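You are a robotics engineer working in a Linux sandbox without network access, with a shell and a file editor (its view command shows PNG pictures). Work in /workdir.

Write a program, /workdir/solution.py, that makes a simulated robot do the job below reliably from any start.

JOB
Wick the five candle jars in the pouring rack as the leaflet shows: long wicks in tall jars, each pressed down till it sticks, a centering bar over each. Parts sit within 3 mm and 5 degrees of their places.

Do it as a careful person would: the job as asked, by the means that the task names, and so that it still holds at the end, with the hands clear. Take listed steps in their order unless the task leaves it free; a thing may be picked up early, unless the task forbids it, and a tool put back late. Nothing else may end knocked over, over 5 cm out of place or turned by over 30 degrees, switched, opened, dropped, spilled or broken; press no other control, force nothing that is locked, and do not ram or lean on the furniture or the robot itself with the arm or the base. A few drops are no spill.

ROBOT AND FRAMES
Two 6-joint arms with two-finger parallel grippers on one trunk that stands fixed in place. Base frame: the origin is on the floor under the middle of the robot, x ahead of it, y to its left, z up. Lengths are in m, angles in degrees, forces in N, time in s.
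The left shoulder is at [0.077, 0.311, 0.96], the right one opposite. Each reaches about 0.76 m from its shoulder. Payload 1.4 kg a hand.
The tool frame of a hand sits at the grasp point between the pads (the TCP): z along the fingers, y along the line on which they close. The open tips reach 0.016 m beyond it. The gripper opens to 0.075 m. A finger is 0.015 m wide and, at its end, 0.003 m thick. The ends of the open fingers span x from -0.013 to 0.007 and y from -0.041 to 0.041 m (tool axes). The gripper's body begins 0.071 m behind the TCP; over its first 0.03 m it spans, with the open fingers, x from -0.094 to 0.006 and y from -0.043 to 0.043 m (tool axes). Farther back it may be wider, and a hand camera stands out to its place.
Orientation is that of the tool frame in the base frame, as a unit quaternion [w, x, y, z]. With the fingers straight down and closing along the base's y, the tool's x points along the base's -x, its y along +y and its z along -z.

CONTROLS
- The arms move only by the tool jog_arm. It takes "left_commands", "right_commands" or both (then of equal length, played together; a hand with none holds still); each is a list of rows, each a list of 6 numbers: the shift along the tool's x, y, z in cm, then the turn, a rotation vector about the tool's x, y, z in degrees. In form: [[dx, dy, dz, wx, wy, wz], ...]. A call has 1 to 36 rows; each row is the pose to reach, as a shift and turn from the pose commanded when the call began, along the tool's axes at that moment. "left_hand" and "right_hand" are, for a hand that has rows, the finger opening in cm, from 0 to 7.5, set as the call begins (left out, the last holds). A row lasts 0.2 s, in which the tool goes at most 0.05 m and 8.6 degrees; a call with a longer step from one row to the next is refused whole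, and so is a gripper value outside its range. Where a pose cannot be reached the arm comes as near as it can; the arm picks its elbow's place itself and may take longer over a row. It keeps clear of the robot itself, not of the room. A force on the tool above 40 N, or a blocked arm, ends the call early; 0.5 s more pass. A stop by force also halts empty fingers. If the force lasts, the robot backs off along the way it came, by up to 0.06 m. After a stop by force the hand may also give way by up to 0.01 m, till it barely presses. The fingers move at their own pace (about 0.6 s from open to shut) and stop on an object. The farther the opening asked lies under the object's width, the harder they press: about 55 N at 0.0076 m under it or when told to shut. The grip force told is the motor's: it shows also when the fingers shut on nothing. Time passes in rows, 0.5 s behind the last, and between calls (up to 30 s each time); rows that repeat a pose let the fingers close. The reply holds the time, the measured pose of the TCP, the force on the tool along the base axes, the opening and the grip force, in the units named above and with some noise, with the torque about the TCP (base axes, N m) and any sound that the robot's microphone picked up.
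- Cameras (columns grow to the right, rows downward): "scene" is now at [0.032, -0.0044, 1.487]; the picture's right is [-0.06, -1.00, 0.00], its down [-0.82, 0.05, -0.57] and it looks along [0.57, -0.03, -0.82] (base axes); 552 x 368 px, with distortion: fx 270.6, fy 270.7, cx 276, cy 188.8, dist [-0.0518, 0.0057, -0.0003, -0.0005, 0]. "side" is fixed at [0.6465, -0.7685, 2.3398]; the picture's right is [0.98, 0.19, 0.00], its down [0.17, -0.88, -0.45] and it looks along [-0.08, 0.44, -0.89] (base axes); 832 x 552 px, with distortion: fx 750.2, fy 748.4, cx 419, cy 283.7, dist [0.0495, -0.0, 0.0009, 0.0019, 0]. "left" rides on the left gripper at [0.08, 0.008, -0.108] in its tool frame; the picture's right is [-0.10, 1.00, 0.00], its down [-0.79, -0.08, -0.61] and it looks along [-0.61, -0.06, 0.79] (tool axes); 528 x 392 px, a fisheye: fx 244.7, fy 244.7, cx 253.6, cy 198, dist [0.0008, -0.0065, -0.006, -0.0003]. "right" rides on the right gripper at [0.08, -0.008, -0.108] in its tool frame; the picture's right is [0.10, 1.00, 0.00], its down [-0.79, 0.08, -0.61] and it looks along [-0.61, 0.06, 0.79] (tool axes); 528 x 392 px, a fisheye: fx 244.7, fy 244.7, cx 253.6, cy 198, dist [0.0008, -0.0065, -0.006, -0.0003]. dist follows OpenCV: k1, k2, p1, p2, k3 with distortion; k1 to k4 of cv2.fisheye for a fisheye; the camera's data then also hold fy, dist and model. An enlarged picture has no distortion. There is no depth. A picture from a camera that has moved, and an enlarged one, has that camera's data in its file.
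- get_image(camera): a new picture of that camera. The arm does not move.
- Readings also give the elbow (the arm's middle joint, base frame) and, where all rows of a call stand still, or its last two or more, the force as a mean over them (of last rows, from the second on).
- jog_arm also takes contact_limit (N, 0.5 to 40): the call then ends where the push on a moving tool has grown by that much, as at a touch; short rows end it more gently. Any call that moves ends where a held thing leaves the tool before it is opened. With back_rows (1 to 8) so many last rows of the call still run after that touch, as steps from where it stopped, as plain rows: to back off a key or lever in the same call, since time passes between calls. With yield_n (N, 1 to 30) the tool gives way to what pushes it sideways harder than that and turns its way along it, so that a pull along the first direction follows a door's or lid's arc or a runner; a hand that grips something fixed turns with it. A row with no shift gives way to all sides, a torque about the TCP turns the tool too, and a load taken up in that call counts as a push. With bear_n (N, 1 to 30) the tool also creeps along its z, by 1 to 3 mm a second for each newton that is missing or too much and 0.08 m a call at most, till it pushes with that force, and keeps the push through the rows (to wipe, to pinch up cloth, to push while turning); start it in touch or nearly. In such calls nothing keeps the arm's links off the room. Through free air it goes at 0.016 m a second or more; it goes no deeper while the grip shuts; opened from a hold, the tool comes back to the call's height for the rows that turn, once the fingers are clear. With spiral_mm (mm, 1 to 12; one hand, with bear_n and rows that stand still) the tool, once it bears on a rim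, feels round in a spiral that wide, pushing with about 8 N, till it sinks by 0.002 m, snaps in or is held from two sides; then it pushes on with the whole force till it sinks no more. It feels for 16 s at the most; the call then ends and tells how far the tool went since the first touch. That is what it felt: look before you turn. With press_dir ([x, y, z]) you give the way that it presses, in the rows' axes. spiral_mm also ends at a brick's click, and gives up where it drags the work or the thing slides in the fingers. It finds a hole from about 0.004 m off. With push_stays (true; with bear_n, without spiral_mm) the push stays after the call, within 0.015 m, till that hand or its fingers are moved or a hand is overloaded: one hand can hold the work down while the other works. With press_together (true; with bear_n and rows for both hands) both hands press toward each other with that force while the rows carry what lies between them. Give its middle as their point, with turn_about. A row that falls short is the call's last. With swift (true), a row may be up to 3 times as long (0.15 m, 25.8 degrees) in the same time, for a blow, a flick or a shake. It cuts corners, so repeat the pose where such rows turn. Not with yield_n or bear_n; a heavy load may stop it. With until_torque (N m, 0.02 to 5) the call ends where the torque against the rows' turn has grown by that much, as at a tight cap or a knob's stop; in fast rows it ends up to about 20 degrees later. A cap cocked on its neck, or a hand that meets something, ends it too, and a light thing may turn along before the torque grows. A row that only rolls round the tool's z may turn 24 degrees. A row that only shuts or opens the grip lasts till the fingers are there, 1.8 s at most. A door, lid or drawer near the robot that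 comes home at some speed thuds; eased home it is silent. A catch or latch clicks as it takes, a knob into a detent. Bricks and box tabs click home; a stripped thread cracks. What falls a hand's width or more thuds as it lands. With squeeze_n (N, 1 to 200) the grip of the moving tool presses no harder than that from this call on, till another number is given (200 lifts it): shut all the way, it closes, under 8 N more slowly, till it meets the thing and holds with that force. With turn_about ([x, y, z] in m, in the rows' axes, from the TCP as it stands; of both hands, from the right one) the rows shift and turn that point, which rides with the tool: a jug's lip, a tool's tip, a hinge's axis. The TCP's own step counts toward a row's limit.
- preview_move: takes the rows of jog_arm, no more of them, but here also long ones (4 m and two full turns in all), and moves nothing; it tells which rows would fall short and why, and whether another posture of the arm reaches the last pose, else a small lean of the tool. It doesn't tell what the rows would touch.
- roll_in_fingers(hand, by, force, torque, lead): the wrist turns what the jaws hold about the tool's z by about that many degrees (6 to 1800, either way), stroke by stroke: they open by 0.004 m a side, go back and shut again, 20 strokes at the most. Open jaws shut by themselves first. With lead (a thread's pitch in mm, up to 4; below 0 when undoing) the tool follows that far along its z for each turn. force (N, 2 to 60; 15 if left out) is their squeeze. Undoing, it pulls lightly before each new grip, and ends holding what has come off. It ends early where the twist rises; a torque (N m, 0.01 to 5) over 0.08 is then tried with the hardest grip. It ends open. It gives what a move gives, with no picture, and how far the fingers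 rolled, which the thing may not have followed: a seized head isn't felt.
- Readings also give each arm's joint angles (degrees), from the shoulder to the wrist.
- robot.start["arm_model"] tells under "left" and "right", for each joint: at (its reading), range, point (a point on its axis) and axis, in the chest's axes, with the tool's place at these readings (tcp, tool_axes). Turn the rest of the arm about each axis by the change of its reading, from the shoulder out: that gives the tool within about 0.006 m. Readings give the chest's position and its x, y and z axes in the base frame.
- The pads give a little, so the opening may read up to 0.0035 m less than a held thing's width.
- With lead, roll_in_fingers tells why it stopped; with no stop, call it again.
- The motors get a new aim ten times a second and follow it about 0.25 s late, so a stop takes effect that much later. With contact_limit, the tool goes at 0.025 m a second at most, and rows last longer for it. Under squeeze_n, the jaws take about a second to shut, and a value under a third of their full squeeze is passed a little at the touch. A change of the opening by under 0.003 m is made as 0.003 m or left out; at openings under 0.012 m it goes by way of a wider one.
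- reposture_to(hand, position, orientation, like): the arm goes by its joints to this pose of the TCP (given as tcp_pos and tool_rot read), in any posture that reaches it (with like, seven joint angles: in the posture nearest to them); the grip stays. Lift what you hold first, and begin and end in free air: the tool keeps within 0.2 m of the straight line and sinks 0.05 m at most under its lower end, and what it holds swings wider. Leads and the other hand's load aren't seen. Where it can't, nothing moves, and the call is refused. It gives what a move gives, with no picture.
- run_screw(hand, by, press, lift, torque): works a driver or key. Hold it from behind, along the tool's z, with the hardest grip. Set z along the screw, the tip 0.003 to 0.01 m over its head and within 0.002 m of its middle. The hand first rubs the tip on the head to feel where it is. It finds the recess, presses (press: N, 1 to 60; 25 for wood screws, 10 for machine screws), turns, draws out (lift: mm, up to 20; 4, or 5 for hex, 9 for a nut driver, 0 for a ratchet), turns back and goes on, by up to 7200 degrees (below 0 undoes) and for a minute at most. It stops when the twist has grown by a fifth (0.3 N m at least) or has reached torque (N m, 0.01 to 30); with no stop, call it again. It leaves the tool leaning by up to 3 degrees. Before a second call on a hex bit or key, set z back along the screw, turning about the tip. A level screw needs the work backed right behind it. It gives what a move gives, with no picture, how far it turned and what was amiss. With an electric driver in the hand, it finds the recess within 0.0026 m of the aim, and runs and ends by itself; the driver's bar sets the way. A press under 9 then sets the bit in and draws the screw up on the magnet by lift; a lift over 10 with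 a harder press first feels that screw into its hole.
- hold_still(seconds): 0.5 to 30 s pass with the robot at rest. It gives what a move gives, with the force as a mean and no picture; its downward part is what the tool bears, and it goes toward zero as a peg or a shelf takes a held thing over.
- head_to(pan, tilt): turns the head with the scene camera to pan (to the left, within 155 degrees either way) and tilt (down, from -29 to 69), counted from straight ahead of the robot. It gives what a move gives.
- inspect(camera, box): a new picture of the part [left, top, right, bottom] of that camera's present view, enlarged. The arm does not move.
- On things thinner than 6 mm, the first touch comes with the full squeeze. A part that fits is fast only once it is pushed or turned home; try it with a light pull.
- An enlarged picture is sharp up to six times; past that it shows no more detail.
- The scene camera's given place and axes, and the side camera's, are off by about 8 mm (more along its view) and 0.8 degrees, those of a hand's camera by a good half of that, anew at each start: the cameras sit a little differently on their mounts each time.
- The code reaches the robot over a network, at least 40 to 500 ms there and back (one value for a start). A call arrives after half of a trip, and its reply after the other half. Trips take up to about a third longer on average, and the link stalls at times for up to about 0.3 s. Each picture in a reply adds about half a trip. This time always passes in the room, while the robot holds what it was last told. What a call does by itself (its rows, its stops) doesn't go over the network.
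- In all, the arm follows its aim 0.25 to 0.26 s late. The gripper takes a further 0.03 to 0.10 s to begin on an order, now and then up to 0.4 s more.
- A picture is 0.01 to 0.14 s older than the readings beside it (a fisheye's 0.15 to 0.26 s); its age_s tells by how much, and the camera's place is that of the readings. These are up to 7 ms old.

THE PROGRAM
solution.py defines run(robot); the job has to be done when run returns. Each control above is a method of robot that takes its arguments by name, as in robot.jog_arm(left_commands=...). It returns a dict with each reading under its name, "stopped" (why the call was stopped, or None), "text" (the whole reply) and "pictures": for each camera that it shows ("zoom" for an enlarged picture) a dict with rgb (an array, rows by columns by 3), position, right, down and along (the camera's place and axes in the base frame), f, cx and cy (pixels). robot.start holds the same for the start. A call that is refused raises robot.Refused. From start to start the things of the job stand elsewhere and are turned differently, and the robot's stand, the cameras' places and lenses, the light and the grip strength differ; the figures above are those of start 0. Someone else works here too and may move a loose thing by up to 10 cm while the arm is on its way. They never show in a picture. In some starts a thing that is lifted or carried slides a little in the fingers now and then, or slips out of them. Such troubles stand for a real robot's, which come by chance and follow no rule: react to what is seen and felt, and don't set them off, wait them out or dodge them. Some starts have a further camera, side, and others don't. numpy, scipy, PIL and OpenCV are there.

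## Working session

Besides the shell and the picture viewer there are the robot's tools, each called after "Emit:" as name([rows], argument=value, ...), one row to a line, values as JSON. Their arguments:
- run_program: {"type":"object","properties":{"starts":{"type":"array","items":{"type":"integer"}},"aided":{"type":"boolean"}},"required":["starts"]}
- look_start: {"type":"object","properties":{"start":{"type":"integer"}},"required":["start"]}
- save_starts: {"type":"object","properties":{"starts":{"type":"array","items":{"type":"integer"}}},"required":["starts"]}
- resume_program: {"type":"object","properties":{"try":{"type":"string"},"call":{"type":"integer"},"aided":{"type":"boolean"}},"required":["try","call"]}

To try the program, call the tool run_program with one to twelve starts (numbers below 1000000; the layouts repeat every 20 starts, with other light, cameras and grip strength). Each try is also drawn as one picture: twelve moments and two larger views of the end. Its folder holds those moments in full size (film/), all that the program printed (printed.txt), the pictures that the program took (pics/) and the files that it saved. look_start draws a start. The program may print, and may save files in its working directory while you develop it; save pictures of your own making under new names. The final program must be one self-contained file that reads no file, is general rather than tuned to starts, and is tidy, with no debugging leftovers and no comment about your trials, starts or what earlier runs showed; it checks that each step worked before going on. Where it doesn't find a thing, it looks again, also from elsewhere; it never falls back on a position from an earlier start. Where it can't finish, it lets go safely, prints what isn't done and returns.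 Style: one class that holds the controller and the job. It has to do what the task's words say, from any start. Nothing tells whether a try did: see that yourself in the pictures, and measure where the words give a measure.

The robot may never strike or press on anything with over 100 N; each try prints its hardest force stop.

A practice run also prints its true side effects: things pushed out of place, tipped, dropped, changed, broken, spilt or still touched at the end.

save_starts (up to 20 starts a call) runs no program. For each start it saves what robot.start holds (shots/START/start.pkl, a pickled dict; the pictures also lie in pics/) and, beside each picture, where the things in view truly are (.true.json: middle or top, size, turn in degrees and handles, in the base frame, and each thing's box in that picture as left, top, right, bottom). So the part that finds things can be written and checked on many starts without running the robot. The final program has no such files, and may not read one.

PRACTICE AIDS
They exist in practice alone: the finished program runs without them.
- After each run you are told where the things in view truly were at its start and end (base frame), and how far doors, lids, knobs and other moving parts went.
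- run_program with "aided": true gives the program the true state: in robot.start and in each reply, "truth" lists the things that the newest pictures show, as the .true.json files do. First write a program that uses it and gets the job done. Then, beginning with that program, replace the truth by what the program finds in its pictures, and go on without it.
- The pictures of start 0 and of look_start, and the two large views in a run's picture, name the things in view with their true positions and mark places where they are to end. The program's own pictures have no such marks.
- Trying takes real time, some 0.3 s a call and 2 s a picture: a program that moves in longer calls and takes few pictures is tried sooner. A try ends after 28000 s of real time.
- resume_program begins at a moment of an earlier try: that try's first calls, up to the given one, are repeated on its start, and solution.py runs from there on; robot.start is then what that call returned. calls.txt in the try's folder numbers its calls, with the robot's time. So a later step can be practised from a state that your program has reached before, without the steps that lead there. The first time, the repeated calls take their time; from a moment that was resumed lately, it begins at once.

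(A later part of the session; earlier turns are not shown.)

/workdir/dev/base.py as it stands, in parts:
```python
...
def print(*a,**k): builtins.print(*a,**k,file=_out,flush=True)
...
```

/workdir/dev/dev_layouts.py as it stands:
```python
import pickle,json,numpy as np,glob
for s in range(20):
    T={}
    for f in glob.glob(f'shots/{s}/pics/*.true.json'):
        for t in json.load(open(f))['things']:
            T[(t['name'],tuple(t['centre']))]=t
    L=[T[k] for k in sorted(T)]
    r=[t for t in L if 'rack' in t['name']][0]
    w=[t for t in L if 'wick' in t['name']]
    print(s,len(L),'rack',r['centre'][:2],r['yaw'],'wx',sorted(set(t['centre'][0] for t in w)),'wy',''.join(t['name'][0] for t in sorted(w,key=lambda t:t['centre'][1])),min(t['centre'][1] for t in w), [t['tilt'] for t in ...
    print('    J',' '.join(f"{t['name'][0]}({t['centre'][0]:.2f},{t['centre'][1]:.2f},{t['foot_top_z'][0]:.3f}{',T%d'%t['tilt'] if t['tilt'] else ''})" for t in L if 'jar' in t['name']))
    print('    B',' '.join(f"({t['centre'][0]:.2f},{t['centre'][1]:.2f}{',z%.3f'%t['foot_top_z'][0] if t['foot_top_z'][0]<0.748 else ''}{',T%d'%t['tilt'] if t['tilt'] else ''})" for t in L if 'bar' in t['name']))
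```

```bash
cd /workdir && cat src/b_vision.py src/c_filter.py
```

```text
# ---------------------------------------------------------------- pictures

def camera_pose(picture):
    axes = np.c_[picture["right"], picture["down"], picture["along"]]
    return frame(picture["position"], Rotation.from_matrix(axes).as_matrix())


def project(picture, camera, points):
    """The pixels at which a camera at this pose sees the points."""
    x, y, z = np.moveaxis((points - camera[:3, 3]) @ camera[:3, :3], -1, 0)
    if picture.get("model") == "fisheye":
        off_axis = np.maximum(np.hypot(x, y), 1e-9)
        angle = np.arctan2(off_axis, z)
        bent = np.minimum(angle, 1.3) ** 2
        scale = angle * np.polyval([*picture["dist"][::-1], 1], bent) / off_axis
    else:
        scale = 1 / np.maximum(z, 1e-3)
    return np.stack([picture["cx"] + picture["f"] * x * scale,
                     picture["cy"] + picture["f"] * y * scale], axis=-1)


def in_picture(picture, pixels, border=3):
    rows, columns = picture["rgb"].shape[:2]
    inside = ((pixels > border) & (pixels < np.array([columns, rows]) - 1 - border)).all(-1)
    if picture.get("model") == "fisheye":
        inside &= np.linalg.norm(pixels - [picture["cx"], picture["cy"]], axis=-1) < 245 - border
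    return inside


def sample(image, pixels):
    pixels = pixels.astype(np.float32)
    return cv2.remap(image, pixels[..., 0], pixels[..., 1], cv2.INTER_LINEAR,
                     borderMode=cv2.BORDER_REPLICATE)


def edge_field(image, floor):
    """Edge strength (0 to 1) times the cosine and sine of twice the edge normal's angle."""
    across = cv2.Sobel(image, cv2.CV_32F, 1, 0, scale=1 / 8)
    down = cv2.Sobel(image, cv2.CV_32F, 0, 1, scale=1 / 8)
    xx, yy, xy = (across ** 2).sum(2), (down ** 2).sum(2), (across * down).sum(2)
    return np.dstack([xx - yy, 2 * xy]) / (xx + yy + floor ** 2)[..., None]


def edge_maps(view, shrink):
    """How well an edge of each of 12 directions fits at each pixel of the shrunk picture."""
    if shrink not in view.maps:
        small = cv2.resize(view.image, None, fx=1 / shrink, fy=1 / shrink,
                           interpolation=cv2.INTER_AREA)
        field = edge_field(small, 0.03)
        strength = np.linalg.norm(field, axis=2)
        angles = np.arange(12) * np.pi / 6
        view.maps[shrink] = np.array([
            np.maximum(2 * (field @ np.float32([np.cos(a), np.sin(a)])) - strength, -0.3 * strength)
            for a in angles])
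    return view.maps[shrink]


def best_shift(view, pixels, normals, reach, shrink):
    """The shift in the picture, up to `reach` pixels, that lays an outline best on edges."""
    maps = edge_maps(view, shrink)
    steps = np.arange(-np.ceil(reach / shrink), np.ceil(reach / shrink) + 1).astype(int)
    column, row = np.round((pixels + 0.5) / shrink - 0.5).astype(int).T
    direction = np.round(np.arctan2(normals[:, 1], normals[:, 0]) * 12 / np.pi).astype(int) % 12
    rows = np.clip(row[:, None] + steps, 0, maps.shape[1] - 1)
    columns = np.clip(column[:, None] + steps, 0, maps.shape[2] - 1)
    score = maps[direction[:, None, None], rows[:, :, None], columns[:, None, :]].mean(0)
    down, across = np.unravel_index(score.argmax(), score.shape)
    return score.max(), np.array([steps[across], steps[down]]) * shrink


def edge_peaks(view, pixels, normals, reach):
    """Edges along each normal: half-pixel offsets, strengths (0 to 1) and exact offsets."""
    offsets = np.arange(-2 * reach - 3, 2 * reach + 4) / 2
    line = pixels[:, None] + offsets[:, None] * normals[:, None]
    along = normals[:, None, ::-1] * [1, -1]
    profile = sum(sample(view.image, line + k * along) for k in (-3, -1.5, 0, 1.5, 3)) / 5
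    slope = np.linalg.norm(profile[:, 3:] - profile[:, :-3], axis=2) / 1.5
    before, here, after = slope[:, :-2], slope[:, 1:-1], slope[:, 2:]
    offsets = offsets[1:-4] + 0.75
    strength = np.where((here >= before) & (here > after), here ** 2 / (here ** 2 + view.grain ** 2), 0)
    exact = offsets + 0.25 * (before - after) / np.minimum(before - 2 * here + after, -1e-9)
    return offsets, strength, np.where(strength > 0, exact, offsets)


def settle(peaks, slopes, noise, prior, pull, starts, widths):
    """Pull trial twists onto the nearest edges, ever more sharply; return the best.

    `slopes` tells how each edge point moves along its normal with a twist. Also returns
    each point's edge offset and its support (0 to 1) at the best twist.
    """
    offsets, strength, exact = peaks
    points, twists = np.arange(len(slopes)), starts
    products = (slopes[:, :, None] * slopes[:, None, :]).reshape(-1, 36)

    def lookup(table):
        index = np.round((twists @ slopes.T - offsets[0]) * 2).astype(int)
        return table[points, np.clip(index, 0, len(offsets) - 1)]

    for width in widths:
        mass, moment = (gaussian_filter1d(table, 2 * width, axis=1, mode="constant") * 5 * width
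                        for table in (strength, strength * exact))
        target, support = moment / np.maximum(mass, 1e-9), np.minimum(mass, 1)
        for _ in range(3):
            weight = lookup(support) / (noise ** 2 + 2 * max(width - widths[-1], 0) ** 2)
            normal = (weight @ products).reshape(-1, 6, 6) + prior
            right = (weight * lookup(target)) @ slopes + prior @ pull
            twists = np.linalg.solve(normal, right[..., None])[..., 0]
    strain = (((twists - pull) @ prior) * (twists - pull)).sum(1)
    best = np.argmax(lookup(support).mean(1) - 0.004 * strain)
    return twists[best], lookup(target)[best], lookup(support)[best]


class CandleWicker:
    """The controller and the job."""

    def __init__(self, robot):
        self.robot = robot
        self.reply = robot.start
        self.random = np.random.default_rng(0)
        self.parts = []
        self.rack = None
        self.board = None
        self.arms = {}
        size = len(ARM_SPREAD)
        self.state = np.zeros(2 * size)
        self.covariance = np.diag(np.tile(ARM_SPREAD, 2) ** 2)
        for number, hand in enumerate(HANDS):
            arm = self.arms[hand] = arm_geometry(robot.start, hand)
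            arm.states = np.arange(size) + number * size
            arm.reading = arm.command = self.reading(hand)
            arm.opening = robot.start[f"{hand}_width"]
            arm.lens = robot.start["pictures"][hand]
            arm.mount = inverse(arm.reading) @ camera_pose(arm.lens)
            self.state[arm.states[SAG]] = USUAL_SAG

    # ------------------------------------------------------------ the filter

    def reading(self, hand):
        w, x, y, z = self.reply[f"{hand}_tool_rot"]
        return frame(self.reply[f"{hand}_tcp_pos"], Rotation.from_quat([x, y, z, w]).as_matrix())

    def true_tool(self, hand, reading):
        """Where the tool truly is at a reading, and how that depends on the state."""
        arm = self.arms[hand]
        own = self.state[arm.states]
        joints = backward(arm, reading[None])[0][0]
        nominal, points, axes = forward(arm, joints)
        load = (np.cross(carry(nominal, [0, 0, -0.1]) - points, -UP) * axes).sum(1)[1:5]
        tool, points, axes = forward(arm, joints + own[OFFSET] + np.r_[0, own[SAG] * load, 0])
        tool = tool @ inverse(nominal) @ reading @ frame(own[TIP])
        foot = frame(arm.points[0])
        tool = nudged(nudged(foot, own[BASE]) @ inverse(foot) @ tool, own[PLAY])
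        by_joint = np.vstack([np.cross(axes, tool[:3, 3] - own[BASE][:3] - points).T, axes.T])
        slopes = np.zeros((6, len(self.state)))
        slopes[:, arm.states] = np.hstack([
            by_joint, by_joint[:, 1:5] * load, lever(tool[:3, 3] - arm.points[0]),
            twice(tool[:3, :3])[:, :3], np.zeros((6, 6)), np.eye(6)])
        return tool, slopes

    def chained(self, parent, pose, states):
        """A frame given in its parent's frame: its world pose and dependence on the state."""
        origin, parent_slopes = self.locate(parent)
        world = origin @ pose
        slopes = lever(world[:3, 3] - origin[:3, 3]) @ parent_slopes
        slopes[:, states] += twice(origin[:3, :3])
        return world, slopes

    def locate(self, item):
        """World pose, and its dependence on the state, of a part, a hand or the world (None)."""
        if item is None:
            return np.eye(4), np.zeros((6, len(self.state)))
        if isinstance(item, str):
            return self.true_tool(item, self.arms[item].reading)
        return self.chained(item.parent, nudged(item.pose, self.state[item.states]), item.states)

    def where(self, item):
        return self.locate(item)[0]

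    def camera(self, hand):
        arm = self.arms[hand]
        states = arm.states[MOUNT]
        return self.chained(hand, nudged(arm.mount, self.state[states]), states)

    def relative(self, hand, item):
        """The camera's pose, an item's pose, and how the item moves as that camera sees it."""
        (camera, camera_slopes), (pose, slopes) = self.camera(hand), self.locate(item)
        return camera, pose, slopes - lever(pose[:3, 3] - camera[:3, 3]) @ camera_slopes

    def add_part(self, part, pose, spread):
        """Enter a part at a world pose, or start its estimate afresh there."""
        if part.states is None:
            part.states = np.arange(6) + len(self.state)
            self.state = np.r_[self.state, np.zeros(6)]
            self.covariance = np.pad(self.covariance, (0, 6))
        if not any(part is known for known in self.parts):
            self.parts.append(part)
        part.pose, part.parent = pose, None
        self.state[part.states] = 0
        self.covariance[part.states] = self.covariance[:, part.states] = 0
        self.loosen(part, spread)

    def drop_part(self, part):
        self.parts = [known for known in self.parts if known is not part]

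    def loosen(self, part, spread, axes=np.eye(3)):
        """Allow for a part having moved by `spread` along and about the given world axes."""
        mapping = twice(self.where(part.parent)[:3, :3].T @ axes) * np.array(spread)
        self.covariance[np.ix_(part.states, part.states)] += mapping @ mapping.T

    def attach(self, part, parent):
        """From now on the part moves with `parent`."""
        (pose, slopes), (origin, parent_slopes) = self.locate(part), self.locate(parent)
        mapping = np.eye(len(self.state))
        mapping[part.states] = twice(origin[:3, :3].T) @ (
            slopes - lever(pose[:3, 3] - origin[:3, 3]) @ parent_slopes)
        self.covariance = mapping @ self.covariance @ mapping.T
        part.pose, part.parent = inverse(origin) @ pose, parent
        self.state[part.states] = 0

    def correct(self, measure):
        """An iterated Kalman step; `measure` gives errors of unit spread and their slopes."""
        before = self.state.copy()
        for _ in range(3):
            error, slopes = measure()
            error = error + slopes @ (self.state - before)
            shared = self.covariance @ slopes.T
            gain = shared @ np.linalg.inv(slopes @ shared + np.eye(len(error)))
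            self.state = before + gain @ error
        self.covariance -= gain @ shared.T
        self.covariance = (self.covariance + self.covariance.T) / 2
        for part in self.parts:
            part.pose = nudged(part.pose, self.state[part.states])
            self.state[part.states] = 0

    def constrain(self, part, support, pose, spread):
        """The part lies at `pose` in the frame of `support`, within `spread` per axis."""
        def measure():
            (actual, slopes), (origin, origin_slopes) = self.locate(part), self.locate(support)
            weights = twice(origin[:3, :3].T) / np.array(spread)[:, None]
            slopes = slopes - lever(actual[:3, 3] - origin[:3, 3]) @ origin_slopes
            return weights @ twist_between(actual, origin @ pose), weights @ slopes
        self.correct(measure)

    def note_motion(self, hand, reading):
        """The part of an arm's error that no model explains is forgotten as the arm moves on."""
        arm = self.arms[hand]
        change = twist_between(arm.reading, reading)
        travel = np.linalg.norm(change[:3]) + 0.2 * np.linalg.norm(change[3:])
        arm.reading = reading
        if travel > 0.3 * MM:
            kept, states = np.exp(-0.02 - travel / 0.2), arm.states[PLAY]
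            self.state[states] *= kept
            self.covariance[states] *= kept
            self.covariance[:, states] *= kept
            self.covariance[states, states] += (1 - kept ** 2) * PLAY_SPREAD ** 2

    # ------------------------------------------------------------ seeing

    def new_view(self, hand, picture):
        self.note_motion(hand, camera_pose(picture) @ inverse(self.arms[hand].mount))
        image = cv2.GaussianBlur(np.log(picture["rgb"].astype(np.float32) + 20), (0, 0), 0.8)
        steps = np.linalg.norm(np.diff(image[::3], axis=1), axis=2)
        grain = max(0.008, 2.5 * float(np.percentile(steps, 40)))
        return SimpleNamespace(hand=hand, picture=picture, image=image, grain=grain, maps={})

    def look(self, hand, points=None):
        """A picture from a hand: all of its view, or enlarged to show the given world points."""
        if points is None:
            return self.new_view(hand, self.robot.get_image(camera=hand)["pictures"][hand])
        lens = self.arms[hand].lens
        size = np.array(lens["rgb"].shape[1::-1])
        pixels = project(lens, self.camera(hand)[0], points)
        low = np.array([lens["cx"], lens["cy"]]) - [205, 185]
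        high = np.minimum(low + [410, 370], size - 1)
        pixels = np.clip(pixels, low, high)
        half = np.maximum(np.ptp(pixels, axis=0) / 2 + 8, 40)
        middle = np.clip((pixels.min(0) + pixels.max(0)) / 2, low + 40, high - 40)
        box = np.r_[np.maximum(middle - half, low), np.minimum(middle + half, high)]
        reply = self.robot.inspect(camera=hand, box=[int(side) for side in box])
        return self.new_view(hand, reply["pictures"]["zoom"])

    def screens(self, but=None):
        """A test for which world points are hidden from an eye by the hands or known parts."""
        hands = [(inverse(self.where(hand)), hand_solids(self.arms[hand].opening, camera=False))
                 for hand in HANDS]
        others = [(part, self.where(part)) for part in self.parts if part is not but]

        def hidden(eye, points):
            result = np.zeros(len(points), bool)
            for into, solids in hands:
                local_eye, local = carry(into, eye), carry(into, points)
                for (_, planes), shift in solids:
                    result |= hidden_by_solid(local_eye - shift, local - shift, planes, 0.8 * MM)
            rays = unit(points - eye)
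            for part, pose in others:
                offset = carry(pose, UP * part.height / 2) - eye
                if part.kind == "rack" or np.linalg.norm(np.cross(rays, offset), axis=1).min() < 0.05:
                    into = inverse(pose)
                    result |= hidden_by_part(part, carry(into, eye), carry(into, points), own=False)
            return result
        return hidden

    def seen_edges(self, view, camera, part, pose, hidden):
        """The part's visible edge points, their pixels and normals, and their share of all."""
        eye = carry(inverse(pose), camera[:3, 3])
        points, facing = outline(part.edges, eye)
        if part.kind != "fingers":
            facing &= ~hidden_by_part(part, eye, points, own=True)
        points, tangents = carry(pose, points[facing]), part.edges[facing, 3:6] @ pose[:3, :3].T
        pixels = project(view.picture, camera, points)
        along = project(view.picture, camera, points + 1e-4 * tangents) - pixels
        shown = in_picture(view.picture, pixels)
        if hidden is not None and shown.any():
            shown[shown] = ~hidden(camera[:3, 3], points[shown])
        return points[shown], pixels[shown], unit(along[shown, ::-1] * [1, -1]), shown.mean()

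    def pixel_slopes(self, view, camera, pose, points):
        """How the points' pixels move with a twist of the part."""
        pixels = project(view.picture, camera, points)
        by_shift = np.stack([project(view.picture, camera, points + 1e-5 * axis) - pixels
                             for axis in np.eye(3)], axis=2) / 1e-5
        return np.concatenate([by_shift, np.cross((points - pose[:3, 3])[:, None], by_shift)], axis=2)

    def refine(self, view, camera, part, pose, expected, spread, reach, hidden):
        """Fit a part's edges from a pose that is within `reach` pixels of the truth."""
        prior = np.linalg.inv(spread)
        for trials, reach in ((40, reach), (12, min(reach, 4)), (1, 2)):
            points, pixels, normals, share = self.seen_edges(view, camera, part, pose, hidden)
            if len(points) < 15:
                return None
            slopes = np.einsum("ni,nij->nj", normals, self.pixel_slopes(view, camera, pose, points))
            scale = np.linalg.norm(slopes[:, :3], axis=1)
            noise = np.hypot(0.25, 0.08 * MM * scale) * np.sqrt(max(len(points) / 25, 1))
            width = float(np.clip(0.2 * MM * np.median(scale), 0.7, 1.6))
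            scatter = np.linalg.inv(prior + 5 * slopes.T @ slopes / len(points) / reach ** 2 * 3)
            starts = self.random.normal(size=(trials, 6)) @ np.linalg.cholesky(scatter).T
            starts[0] = 0
            widths = [w for w in (reach / 3, reach / 5) if w > width] + [width]
            twist, target, support = settle(edge_peaks(view, pixels, normals, int(reach) + 3), slopes,
                                            noise, prior, twist_between(pose, expected), starts, widths)
            pose = nudged(pose, twist)
        weights = np.sqrt(support) / noise
        left, values, right = np.linalg.svd(slopes * weights[:, None], full_matrices=False)
        strain = twist_between(expected, pose)
        return SimpleNamespace(pose=pose, camera=camera, quality=support.mean(), share=share,
                               strain=strain @ prior @ strain, weights=values[:, None] * right,
                               error=left.T @ ((target - slopes @ twist) * weights),
                               points=points, support=support)

    def match(self, view, camera, part, guesses, spread, hidden):
        """The best fit of a part near any of the guessed poses, or None if it is out of sight."""
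        trials = []
        for guess in guesses:
            points, pixels, _, _ = self.seen_edges(view, camera, part, guess, None)
            if len(points) < 15:
                continue
            moves = self.pixel_slopes(view, camera, guess, points[::4])
            mean = moves.mean(0)
            shift_spread = mean @ spread @ mean.T
            by_shift = spread @ mean.T @ np.linalg.inv(shift_spread)
            rest = spread - by_shift @ mean @ spread
            reach = 3 * np.sqrt(np.linalg.eigvalsh(shift_spread)[-1])
            warp = 2.5 * np.sqrt(np.einsum("nij,jk,nik->n", moves, rest, moves).mean())
            if reach < 8 and len(guesses) == 1:
                trials.append((1.0, guess, guess, max(reach, warp, 4)))
                continue
            shrink = int(np.clip(max(reach / 25, np.ptp(pixels, axis=0).max() / 130), 1, 6))
            count = 1 if len(guesses) > 8 else int(np.clip((warp / shrink) ** 2, 1, 60))
            for number in range(count):
                twist = self.random.multivariate_normal(np.zeros(6), rest, check_valid="ignore")
                pose = nudged(guess, twist) if number else guess
                _, pixels, normals, _ = self.seen_edges(view, camera, part, pose, hidden)
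                if len(pixels) >= 15:
                    step = 1 + len(pixels) // 90
                    score, shift = best_shift(view, pixels[::step], normals[::step], reach, shrink)
                    trials.append((score, nudged(pose, by_shift @ shift), guess,
                                   np.clip(warp, 2 + shrink, 4 + 3 * shrink)))
        fits = [self.refine(view, camera, part, pose, guess, spread, min(reach, 20), hidden)
                for _, pose, guess, reach in sorted(trials, key=lambda trial: -trial[0])[:4]]
        return max(filter(None, fits), key=lambda fit: fit.quality - 0.004 * fit.strain, default=None)

    def absorb(self, hand, item, fit):
        """Feed a fit of a part, or of the hand's own fingers, to the filter."""
        seen = inverse(fit.camera) @ fit.pose

        def measure():
            camera, pose, slopes = self.relative(hand, item)
            weights = fit.weights @ twice(fit.camera[:3, :3] @ camera[:3, :3].T)
            return weights @ twist_between(pose, camera @ seen) + fit.error, weights @ slopes
        self.correct(measure)

    def fit_known(self, view, item, model=None, slack=(0.15 * MM, 0.15 * DEG)):
        """Fit a part (or a model that rides on the item) where the filter expects it."""
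        camera, pose, slopes = self.relative(view.hand, item)
        spread = 2 * slopes @ self.covariance @ slopes.T + np.diag(np.repeat(slack, 3) ** 2)
        hidden = None if model else self.screens(but=item)
        return self.match(view, camera, model or item, [pose], spread, hidden)
```

```bash
cd /workdir && cat dev/t1.py dev/mk.sh dev/sheet.py dev/base.py && python3 dev/dev_layouts.py | head -150
```

```text
import sys,pickle,time;sys.path[:0]=['dev','.']
import main as m;from main import *;from sheet import sheet
np.set_printoptions(precision=2,suppress=True,linewidth=200)
def overlay(view,fits,k=1.5):
    im=cv2.resize(view.picture['rgb'],None,fx=k,fy=k,interpolation=cv2.INTER_CUBIC)
    for f in fits:
        if f is None: continue
        for x,s in zip(project(view.picture,f.camera,f.points),f.support):
            cv2.circle(im,tuple(int(a) for a in np.round(((x+.5)*k-.5)*8)),8,(0,255,0) if s>.4 else (255,0,0),-1,cv2.LINE_AA,3)
    return im
def part_of(t):
    n=t['name'];kind=n.split()[-1];size={'short':'short','tall':'tall','long':'tall'}.get(n.split()[0]);p=new_part(kind,size)
    return p,level_frame([*t['centre'][:2],round(t['foot_top_z'][0]/.011-.18)*.011+.002],t['yaw']*DEG)
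def feed(w,l):
    w.reply=l['read']
    for h in HANDS:w.arms[h].opening=l['read'][h+'_width'];w.note_motion(h,w.reading(h))
    return w.new_view(l['h'],l['pic'])
if __name__=='__main__':
  ims=[]
  for run in('005_start1','005_start9','005_start14'):
    st=pickle.load(open(f'runs/{run}/start.pkl','rb'));L=pickle.load(open(f'runs/{run}/log.pkl','rb'))
    w=CandleWicker(SimpleNamespace(start=st))
    a=w.arms['right'];q=np.array([[.3,.4,1.2,.9,1.2,-1.]]);print(backward(a,forward(a,q[0])[0][None]))
    for t in st['truth']:
        if t['tilt']==0:p,T=part_of(t);w.add_part(p,T,[MM,MM,.1*MM,.1*DEG,.1*DEG,.5*DEG])
    rack=[p for p in w.parts if p.kind=='rack'][0];out=[];t0=time.time()
    for l in L:
        v=feed(w,l)
        if l['tag']=='finger':
            f=w.fit_known(v,l['h'],SimpleNamespace(kind='fingers',edges=np.vstack(finger_edges(l['read'][l['h']+'_width']))));w.absorb(l['h'],l['h'],f)
            print(l['h'],round(f.quality,2),round(f.strain,1),w.state[w.arms[l['h']].states[MOUNT]]*np.repeat([1000,57.3],3))
            if run=='005_start1' and l['h']=='left':ims.append(overlay(v,[f]))
        if l['tag']=='calz':
            f=w.fit_known(v,rack);out.append(f'{f.quality:.2f}/{f.strain:.0f}')
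            if f.quality>.5:w.absorb(l['h'],rack,f)
    print(' '.join(out),time.time()-t0)
    for h in HANDS:x=w.state[w.arms[h].states];print(x[:10]/DEG,x[10:13]/MM,x[13:16]/DEG,x[TIP]/MM,x[MOUNT]*np.repeat([1000,57.3],3))
    pickle.dump((w.state,w.covariance,[p.pose for p in w.parts]),open(f'dev/{run}.pkl','wb'))
  sheet(ims,'v/a.png',3,600,600)
#!/bin/bash
# builds main.py from src; solution.py = main.py + optional dev hook
cd /workdir; cat src/[a-z]_*.py > main.py; if [ -n "$1" ]; then cat main.py "$@" > solution.py; fi
import sys,pickle,cv2,numpy as np
def sheet(ims,out,cols=3,w=528,h=528,tags=None):
    cells=[]
    for i,im in enumerate(ims):
        s=min(w/im.shape[1],h/im.shape[0]);im=cv2.resize(im,None,fx=s,fy=s,interpolation=cv2.INTER_CUBIC if s>1 else cv2.INTER_AREA) if s!=1 else im
        c=np.zeros((h,w,3),np.uint8);c[:im.shape[0],:im.shape[1]]=im[:h,:w,::-1]
        cv2.putText(c,str(tags[i] if tags else i),(4,16),0,0.5,(0,255,255),1);cells.append(c)
    while len(cells)%cols:cells.append(np.zeros((h,w,3),np.uint8))
    cv2.imwrite(out,np.vstack([np.hstack(cells[i:i+cols]) for i in range(0,len(cells),cols)]))
if __name__=='__main__':
    L=pickle.load(open(sys.argv[1],'rb'));idx=[int(a) for a in sys.argv[2:]] or range(len(L))
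    sheet([L[i]['pic']['rgb'] for i in idx],'/workdir/v/a.png',tags=[f"{i} {L[i]['tag']}" for i in idx])
import pickle, time, os
np.set_printoptions(precision=4,suppress=True,linewidth=200)
def pose(r,side):
    T=np.eye(4);w,x,y,z=r[side+'_tool_rot'];T[:3,:3]=Rot.from_quat([x,y,z,w]).as_matrix();T[:3,3]=r[side+'_tcp_pos'];return T
class B:
    def __init__(s,robot):
        s.r=robot;s.last=robot.start;s.cmd={h:pose(s.last,h) for h in('left','right')};s.log=[]
    def rows(s,h,T,step=0.03,ang=6,hold=0):
        D=np.linalg.inv(s.cmd[h])@T;v=Rot.from_matrix(D[:3,:3]).as_rotvec(degrees=True)
        n=int(max(1,np.ceil(np.linalg.norm(D[:3,3])/step),np.ceil(np.linalg.norm(v)/ang)))
        R=[list(np.r_[D[:3,3]*100,v]*i/n) for i in range(1,n+1)]
        return R+[R[-1]]*hold
    def move(s,h,T,grip=None,step=0.03,ang=6,hold=0,**k):
        a={h+'_commands':s.rows(h,T,step,ang,hold)}
        if grip is not None:a[h+'_hand']=grip
        s.last=s.r.jog_arm(**a,**k);s.cmd[h]=T.copy()
        if s.last['stopped']:print('stopped',s.last['stopped'])
        for l in s.last['text'].split('\n'):
            if 'reach' in l: print(l)
        return s.last
    def err(s,h,T):
        P=pose(s.last,h);return np.r_[(P[:3,3]-T[:3,3])*1000,Rot.from_matrix(P[:3,:3]@T[:3,:3].T).as_rotvec(degrees=True)]
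    def shot(s,h,box=None,tag=''):
        r=s.r.get_image(camera=h) if box is None else s.r.inspect(camera=h,box=list(box))
        p=r['pictures'][h if box is None else 'zoom']
        s.log.append(dict(tag=tag,h=h,box=box,pic=p,read={k:v for k,v in s.last.items() if k not in('pictures',)},truth=r.get('truth'),cmd=s.cmd.get(h)))
        return p
    def save(s): pickle.dump(s.log,open('log.pkl','wb'))
import sys,builtins
_out=open('out.txt','w')
def print(*a,**k): builtins.print(*a,**k,file=_out,flush=True)
def project(p,X):
    X=np.atleast_2d(X)-p['position'];x,y,z=X@p['right'],X@p['down'],X@p['along']
    if p.get('model')=='fisheye':
        r=np.hypot(x,y);th=np.arctan2(r,z);k=p['dist'];d=th*(1+k[0]*th**2+k[1]*th**4+k[2]*th**6+k[3]*th**8)/np.maximum(r,1e-9)
        return np.c_[p['cx']+p['f']*x*d,p['cy']+p['f']*y*d]
    return np.c_[p['cx']+p['f']*x/z,p['cy']+p['f']*y/z]
def boxat(p,X,half):
    u=project(p,X)[0];return [int(u[0]-half),int(u[1]-half),int(u[0]+half),int(u[1]+half)]
0 16 rack [0.555, -0.067] -112.0 wx [0.405] wy llsss -0.1 []
    J s(0.46,0.20,0.750) s(0.54,0.38,0.739) s(0.57,0.29,0.750) t(0.30,0.16,0.735,T23) t(0.68,0.29,0.738,T17)
    B (0.34,0.08) (0.35,-0.35) (0.36,-0.28) (0.47,-0.38) (0.59,-0.36)
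1 16 rack [0.545, -0.08] -90.0 wx [0.405] wy llsss -0.15 []
    J s(0.43,0.33,0.739) s(0.48,0.17,0.750) s(0.62,0.29,0.751) t(0.36,0.18,0.750) t(0.52,0.35,0.739)
    B (0.37,-0.36) (0.37,-0.21) (0.46,-0.40) (0.51,-0.32) (0.62,-0.36)
2 16 rack [0.495, -0.08] -90.0 wx [0.355] wy llsss -0.15 []
    J s(0.45,0.34,0.739) s(0.47,0.19,0.750) s(0.63,0.22,0.738,T14) t(0.28,0.02,0.749) t(0.28,0.25,0.749)
    B (0.32,-0.27) (0.39,-0.35) (0.40,-0.43) (0.47,-0.36) (0.55,-0.42)
3 16 rack [0.534, 0.04] 85.0 wx [0.355] wy llsss 0.0 []
    J s(0.29,0.22,0.749) s(0.33,0.47,0.739) s(0.56,0.50,0.739) t(0.41,0.32,0.750) t(0.57,0.42,0.751)
    B (0.30,-0.24) (0.32,-0.13) (0.41,-0.28) (0.41,-0.18) (0.52,-0.24)
4 16 rack [0.495, 0.07] -90.0 wx [0.355] wy llsss 0.0 []
    J s(0.37,0.43,0.750) s(0.51,0.35,0.750) s(0.59,0.47,0.737,T17) t(0.26,0.42,0.734,T26) t(0.29,0.20,0.749)
    B (0.27,0.07,z0.739,T15) (0.36,-0.18) (0.41,-0.26) (0.49,-0.18) (0.50,-0.26)
5 16 rack [0.595, 0.07] -90.0 wx [0.455] wy llsss 0.0 []
    J s(0.37,0.43,0.749) s(0.52,0.48,0.739) s(0.65,0.33,0.750) t(0.35,0.20,0.736,T21) t(0.49,0.38,0.750)
    B (0.41,-0.20) (0.51,-0.25) (0.51,-0.14) (0.60,-0.26) (0.64,-0.20)
6 16 rack [0.607, 0.022] -91.0 wx [0.405] wy llsss -0.05 []
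    J s(0.41,0.44,0.739) s(0.59,0.27,0.750) s(0.63,0.42,0.738,T16) t(0.34,0.23,0.749) t(0.48,0.31,0.750)
    B (0.34,-0.21) (0.43,-0.23) (0.50,-0.33) (0.54,-0.26) (0.62,-0.32)
7 16 rack [0.574, -0.112] 101.0 wx [0.405] wy llsss -0.15 []
    J s(0.34,0.26,0.749) s(0.52,0.18,0.750) s(0.64,0.28,0.751) t(0.42,0.15,0.750) t(0.55,0.32,0.736,T19)
    B (0.29,0.05,z0.739,T180) (0.35,-0.34) (0.46,-0.37) (0.53,-0.43) (0.54,-0.38)
8 16 rack [0.595, 0.02] -90.0 wx [0.455] wy llsss -0.05 []
    J s(0.39,0.38,0.749) s(0.61,0.42,0.739,T15) s(0.66,0.29,0.751) t(0.40,0.02,0.749) t(0.48,0.36,0.750)
    B (0.40,-0.26) (0.41,-0.13) (0.47,-0.31) (0.62,-0.25) (0.68,-0.29)
9 16 rack [0.445, 0.02] -90.0 wx [0.305] wy llsss -0.05 []
    J s(0.43,0.42,0.737,T15) s(0.46,0.33,0.750) s(0.53,0.18,0.751) t(0.24,0.05,0.749) t(0.38,0.32,0.750)
    B (0.27,-0.29) (0.28,-0.19) (0.33,-0.26) (0.44,-0.28) (0.53,-0.25)
10 16 rack [0.445, -0.03] -90.0 wx [0.305] wy llsss -0.1 []
    J s(0.21,0.19,0.737,T22) s(0.24,0.35,0.749) s(0.52,0.27,0.751) t(0.25,0.07,0.749) t(0.45,0.37,0.736,T16)
    B (0.26,-0.33) (0.37,-0.32) (0.38,0.12) (0.46,-0.27) (0.51,-0.35)
11 16 rack [0.491, 0.02] -99.0 wx [0.305] wy llsss -0.05 []
    J s(0.29,0.38,0.750) s(0.49,0.27,0.750) s(0.52,0.38,0.751) t(0.25,0.18,0.749) t(0.36,0.32,0.750)
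    B (0.27,-0.28) (0.35,-0.20) (0.37,-0.28) (0.43,-0.27) (0.53,-0.24)
12 16 rack [0.507, -0.017] 92.0 wx [0.305] wy llsss -0.05 []
    J s(0.21,0.30,0.736,T25) s(0.42,0.43,0.738,T14) s(0.48,0.32,0.750) t(0.32,0.28,0.750) t(0.52,0.44,0.739,T2)
    B (0.28,-0.29) (0.35,-0.24) (0.38,-0.32) (0.41,0.11) (0.47,-0.28)
13 16 rack [0.445, 0.02] -90.0 wx [0.305] wy llsss -0.05 []
    J s(0.40,0.39,0.750) s(0.41,0.28,0.750) s(0.50,0.43,0.739,T15) t(0.24,0.14,0.749) t(0.28,0.45,0.739)
    B (0.22,-0.27,z0.739,T17) (0.29,-0.33) (0.37,-0.22) (0.38,-0.32) (0.48,-0.26)
14 16 rack [0.513, 0.001] 73.0 wx [0.355] wy llsss -0.05 []
    J s(0.29,0.12,0.749) s(0.39,0.45,0.739) s(0.42,0.37,0.750) t(0.49,0.45,0.739) t(0.55,0.29,0.750)
    B (0.28,-0.25,z0.741,T10) (0.30,-0.33) (0.44,-0.30) (0.56,-0.24) (0.58,-0.31)
15 16 rack [0.445, -0.08] -90.0 wx [0.305] wy llsss -0.15 []
    J s(0.28,0.35,0.739) s(0.30,0.23,0.750) s(0.53,0.03,0.751) t(0.36,0.16,0.750) t(0.40,0.35,0.739)
    B (0.24,-0.14) (0.28,-0.33) (0.33,-0.43) (0.41,-0.41) (0.53,-0.43)
16 16 rack [0.595, 0.02] -90.0 wx [0.455] wy llsss -0.05 []
    J s(0.46,0.44,0.739) s(0.66,0.41,0.735,T22) s(0.68,0.03,0.751) t(0.47,0.35,0.750) t(0.48,0.27,0.750)
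    B (0.41,-0.02) (0.42,-0.30) (0.55,-0.24) (0.62,-0.30) (0.66,-0.22)
17 16 rack [0.445, -0.13] -90.0 wx [0.305] wy llsss -0.2 []
    J s(0.36,0.29,0.739) s(0.42,0.12,0.750) s(0.50,0.23,0.750) t(0.24,-0.20,0.749) t(0.27,0.30,0.739)
    B (0.25,-0.36) (0.28,-0.50) (0.39,-0.39) (0.48,-0.38) (0.50,-0.47)
18 16 rack [0.545, -0.08] -90.0 wx [0.405] wy llsss -0.15 []
    J s(0.33,0.15,0.749) s(0.44,0.35,0.739) s(0.68,0.27,0.740,T16) t(0.36,0.28,0.750) t(0.43,0.17,0.750)
    B (0.32,-0.31,z0.739,T11) (0.35,-0.39) (0.43,-0.42) (0.55,-0.41) (0.56,-0.33)
19 16 rack [0.525, -0.097] 79.0 wx [0.355] wy llsss -0.15 []
    J s(0.28,0.13,0.749) s(0.51,0.34,0.739) s(0.62,0.24,0.739,T25) t(0.42,0.32,0.737,T16) t(0.43,0.17,0.750)
    B (0.33,-0.23) (0.35,-0.41) (0.43,-0.32) (0.46,-0.40) (0.55,-0.39)
```

View /workdir/start0/pics/000_scene.png

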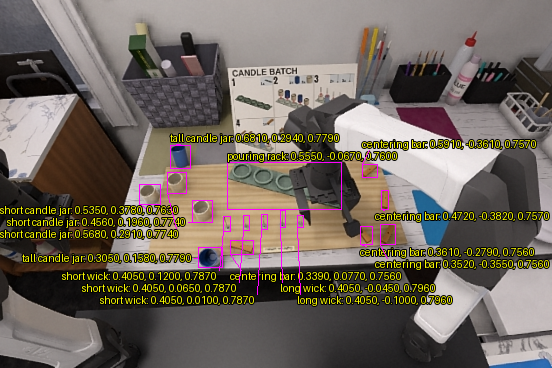

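View /workdir/start0/pics/000_side.png

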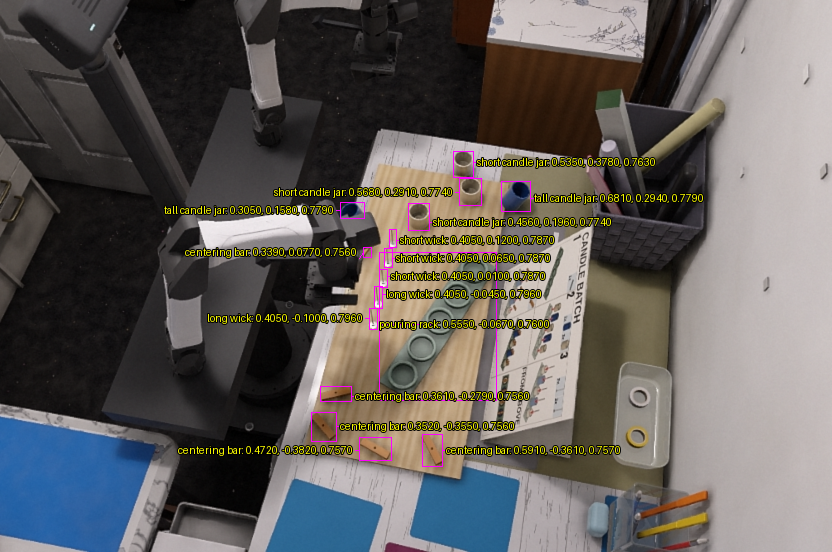

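```bash
cd /workdir && export OMP_NUM_THREADS=1 && python3 - <<'E'
import pickle
L=pickle.load(open('runs/004_start0/log.pkl','rb'))
for i,l in enumerate(L):print(i,l['tag'],l['h'],l['box'],l['pic']['rgb'].shape,round(l['pic']['f']),l['read'][l['h']+'_width'])
for s in(1,9,14):
    L=pickle.load(open(f'runs/005_start{s}/log.pkl','rb'))
    print([(i,l['h'],l['box'],l['read'][l['h']+'_width']) for i,l in enumerate(L) if l['tag']=='finger'])
E
python3 dev/sheet.py runs/004_start0/log.pkl 9 11 13 15 16 18
```

```text
0 open right None (392, 528, 3) 245 0.075
1 open right [130, 130, 400, 392] (528, 528, 3) 311 0.075
2 g5 right None (392, 528, 3) 245 0.0501
3 g5 right [170, 130, 370, 330] (528, 528, 3) 539 0.0501
4 g2 right None (392, 528, 3) 245 0.0199
5 g2 right [220, 150, 320, 250] (528, 528, 3) 1242 0.0199
6 g0 right None (392, 528, 3) 245 0.0
7 g0 right [220, 150, 320, 250] (528, 528, 3) 1242 0.0
8 bar right None (392, 528, 3) 245 0.0748
9 bar right [189, 34, 329, 174] (528, 528, 3) 723 0.0748
10 bar right None (392, 528, 3) 245 0.0748
11 bar right [115, 36, 275, 196] (528, 528, 3) 584 0.0748
12 ring right None (392, 528, 3) 245 0.0748
13 ring right [156, 17, 296, 157] (528, 528, 3) 643 0.0748
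14 wick right None (392, 528, 3) 245 0.0748
15 wick right [210, 75, 370, 235] (528, 528, 3) 687 0.0748
16 wick right [248, 75, 328, 155] (528, 528, 3) 1345 0.0748
17 jar left None (392, 528, 3) 245 0.075
18 jar left [179, 46, 309, 176] (528, 528, 3) 806 0.075
19 hand left None (392, 528, 3) 245 0.075
20 hand left [160, 164, 380, 384] (528, 528, 3) 417 0.075Traceback (most recent call last):
  File "<stdin>", line 3, in <module>
KeyError: 'scene_width'
```

View /workdir/v/a.png

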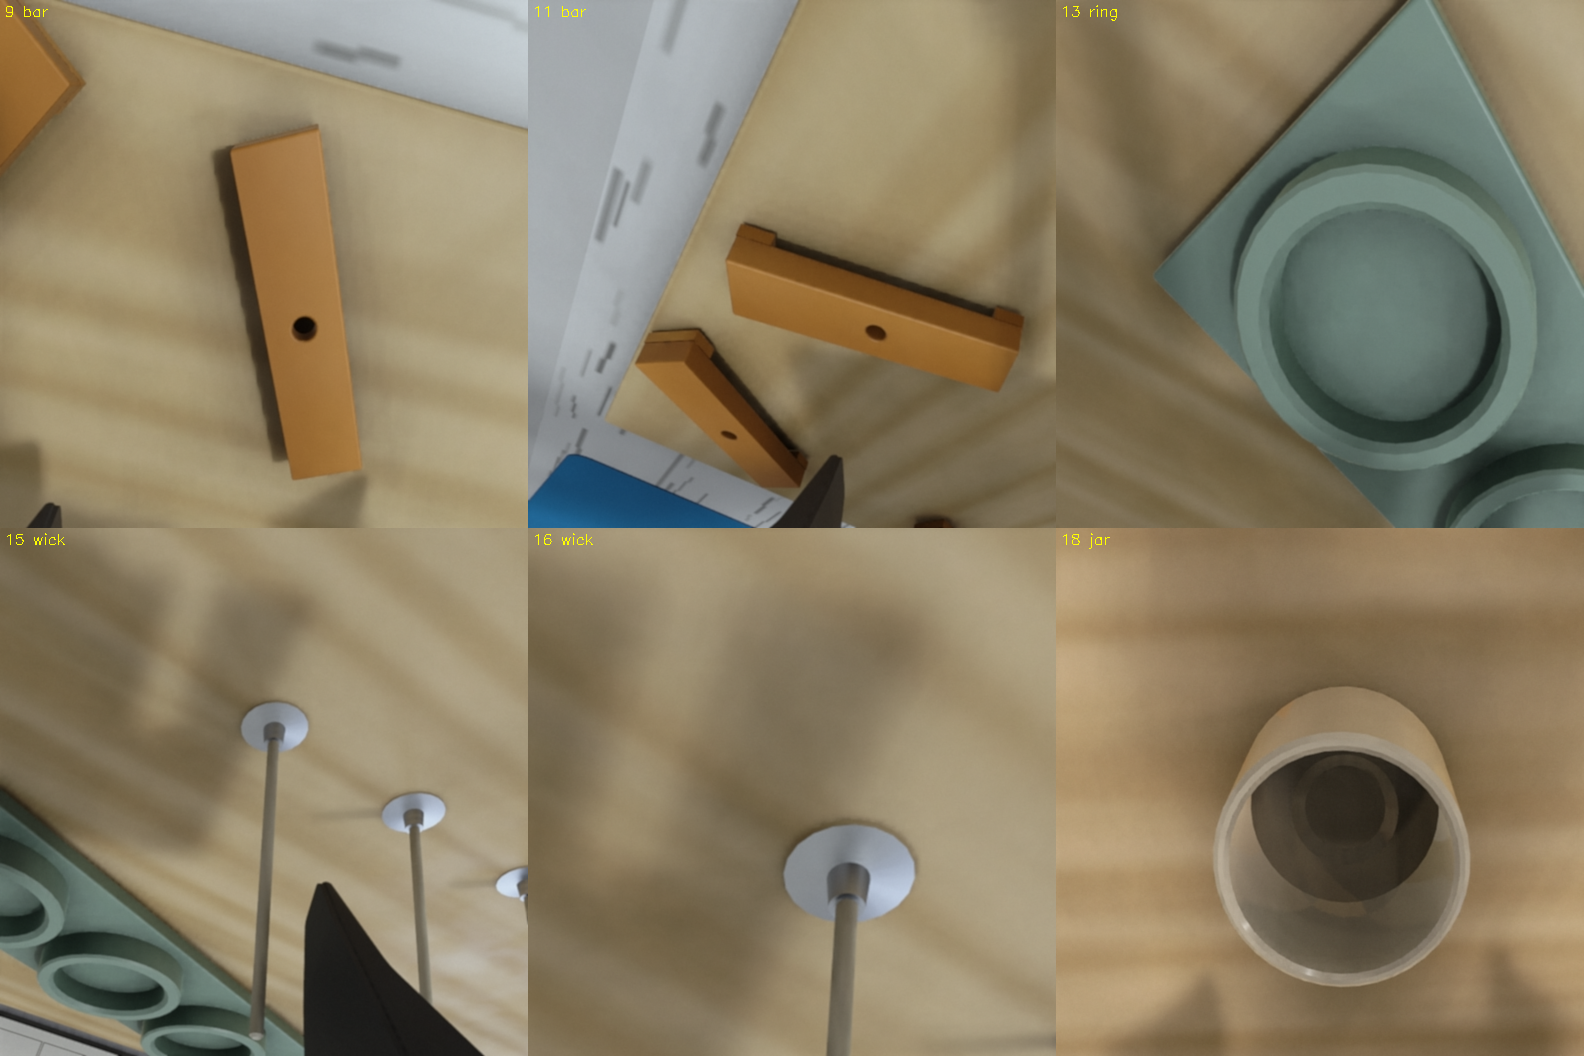

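```bash
cd /workdir && export OMP_NUM_THREADS=1 && dev/mk.sh && python3 - <<'E'
import pickle
for s in(1,9,14):
    L=pickle.load(open(f'runs/005_start{s}/log.pkl','rb'))
    print([(i,l['h'],l['box'],l['read'][l['h']+'_width']) for i,l in enumerate(L) if l['tag']=='finger'])
E
python3 dev/t1.py
```

```text
[(0, 'left', [170, 150, 360, 270], 0.0752), (1, 'left', [170, 150, 360, 270], 0.04), (2, 'left', [200, 150, 320, 270], 0.01), (47, 'right', [170, 150, 360, 270], 0.0752), (48, 'right', [170, 150, 360, 270], 0.04), (49, 'right', [200, 150, 320, 270], 0.01)]
[(0, 'left', [170, 150, 360, 270], 0.075), (1, 'left', [170, 150, 360, 270], 0.04), (2, 'left', [200, 150, 320, 270], 0.01), (47, 'right', [170, 150, 360, 270], 0.075), (48, 'right', [170, 150, 360, 270], 0.04), (49, 'right', [200, 150, 320, 270], 0.01)]
[(0, 'left', [170, 150, 360, 270], 0.075), (1, 'left', [170, 150, 360, 270], 0.04), (2, 'left', [200, 150, 320, 270], 0.01), (47, 'right', [170, 150, 360, 270], 0.075), (48, 'right', [170, 150, 360, 270], 0.04), (49, 'right', [200, 150, 320, 270], 0.01)]
(array([[ 0.3,  0.4,  1.2,  0.9,  1.2, -1. ]]), array([0.32]))
left 0.95 10.3 [-5.78 -3.09  6.27  0.01  1.76  0.09]
left 0.87 17.1 [-6.13 -2.89  5.5   0.16  1.93  0.04]
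left 0.71 20.6 [-5.94 -3.5   4.36  0.17  1.99 -0.31]
right 0.96 4.6 [ 0.58  0.38  2.43 -0.06  1.34  0.4 ]
right 0.74 18.3 [-0.21 -0.86  1.8  -0.04  1.7  -0.22]
right 0.73 6.4 [-0.27 -1.58  1.35 -0.07  1.74 -0.56]
0.81/3 0.78/10 0.82/4 0.80/10 0.72/7 0.79/5 0.82/5 0.82/9 0.81/3 0.78/2 0.74/2 0.77/3 0.81/7 0.82/8 0.80/2 0.81/7 0.77/2 0.80/4 0.81/2 0.83/3 0.82/7 0.82/4 0.85/1 0.74/21 0.83/14 0.67/6 0.84/10 0.81/3 0.77/2 0.83/17 0.77/5 0.81/10 0.80/7 0.79/4 0.83/9 0.80/12 0.80/1 0.81/3 0.82/4 0.81/2 0.81/2 0.80/3 0.82/1 0.79/3 3.6969358921051025
[ 0.08 -1.38  0.17 -3.43 -1.48  0.78  3.39 -2.67  6.34 12.27] [-15.13   4.75  -4.54] [-0.02 -0.41  0.03] [ 0.88  0.28 -0.86] [-4.83 -3.75  4.74  0.03  1.4  -0.33]
[ 0.04 -0.17  0.43  1.85  1.72  0.56  1.89 -1.    6.82 11.91] [ 8.34  4.13 -3.36] [ 0.19 -0.92  0.08] [ 1.1   0.41 -1.61] [ 1.43 -1.88  2.12 -0.27  0.86 -0.53]
(array([[ 0.3,  0.4,  1.2,  0.9,  1.2, -1. ]]), array([0.32]))
left 0.91 5.4 [ 6.01  0.03 -0.1   0.33  1.22  0.39]
left 0.79 14.9 [ 5.27 -0.23 -0.98  0.3   1.58  0.27]
left 0.69 20.4 [ 5.39  0.58 -1.66  0.26  1.56  0.69]
right 0.93 4.9 [ 0.52 -4.37 -2.19  0.56  1.25 -0.11]
right 0.75 17.6 [ 0.46 -4.61 -2.1   0.42  1.21 -0.11]
right 0.61 21.0 [ 1.07 -2.71 -2.48  0.59  1.11  0.74]
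0.79/1 0.84/10 0.84/11 0.80/9 0.79/8 0.84/5 0.80/8 0.83/2 0.82/6 0.81/4 0.82/3 0.83/3 0.81/2 0.72/4 0.82/2 0.81/5 0.82/1 0.83/2 0.84/3 0.81/3 0.83/5 0.82/4 0.73/1 0.75/9 0.78/10 0.75/7 0.79/12 0.68/5 0.77/3 0.79/8 0.83/3 0.73/1 0.77/4 0.66/3 0.67/2 0.80/1 0.81/5 0.78/1 0.73/1 0.74/5 0.73/6 0.69/2 0.81/2 0.69/3 3.7874021530151367
[ 0.4  -1.19  0.77  2.17  2.34 -4.28  2.54 -0.94  6.77 12.4 ] [ 9.9  -7.82 -7.2 ] [-0.11 -0.83 -0.2 ] [ 0.83  0.47 -2.89] [ 6.64  0.48 -1.37  0.19  0.97  0.69]
[ 0.63 -0.61  1.31  0.05  2.11 -2.58  2.92 -1.86  8.03  6.9 ] [ 6.15  2.61 -1.3 ] [ 0.39 -1.01  0.11] [ 0.94  0.68 -2.45] [ 1.88 -3.2  -2.3   0.38  0.72  0.67]
(array([[ 0.3,  0.4,  1.2,  0.9,  1.2, -1. ]]), array([0.32]))
left 0.94 2.7 [ 0.28  0.54  2.78  0.22  0.98 -0.07]
left 0.79 15.4 [-0.24 -0.04  2.18  0.13  1.24 -0.3 ]
left 0.64 14.4 [-0.12  1.11  1.83  0.24  1.16  0.2 ]
right 0.86 3.6 [ 0.58  1.38  0.34 -1.02 -0.02 -0.31]
right 0.68 6.8 [ 0.81  3.79  0.95 -0.64 -0.09  0.61]
right 0.7 1.5 [ 0.85  4.37  0.93 -0.56 -0.09  0.83]
0.82/1 0.84/8 0.81/10 0.81/2 0.83/7 0.83/9 0.81/1 0.75/4 0.83/4 0.81/2 0.80/9 0.81/9 0.84/3 0.85/2 0.83/12 0.86/3 0.76/7 0.82/3 0.82/2 0.83/3 0.80/0 0.78/2 0.75/1 0.85/1 0.82/1 0.80/3 0.80/2 0.82/1 0.79/1 0.76/2 0.85/1 0.80/1 0.78/3 0.81/1 0.82/2 0.83/4 0.84/1 0.84/2 0.82/2 0.85/1 0.76/0 0.72/1 0.81/0 0.81/2 3.5248093605041504
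[-0.26 -0.34  0.63 -3.93 -1.62 -0.81  2.03 -0.7   5.07 10.87] [-12.39   4.13   0.08] [-0.01 -0.84  0.09] [ 1.62 -0.84 -2.15] [1.24 0.95 2.19 0.14 0.49 0.2 ]
[-0.11 -0.89  0.64 -2.01  0.21 -0.97  1.98 -1.58  5.59  4.35] [-7.51  2.15 -1.59] [-0.08 -0.26 -0.  ] [-2.37  2.15 -0.13] [ 0.87  4.45  0.92 -0.52 -0.11  0.85]
```

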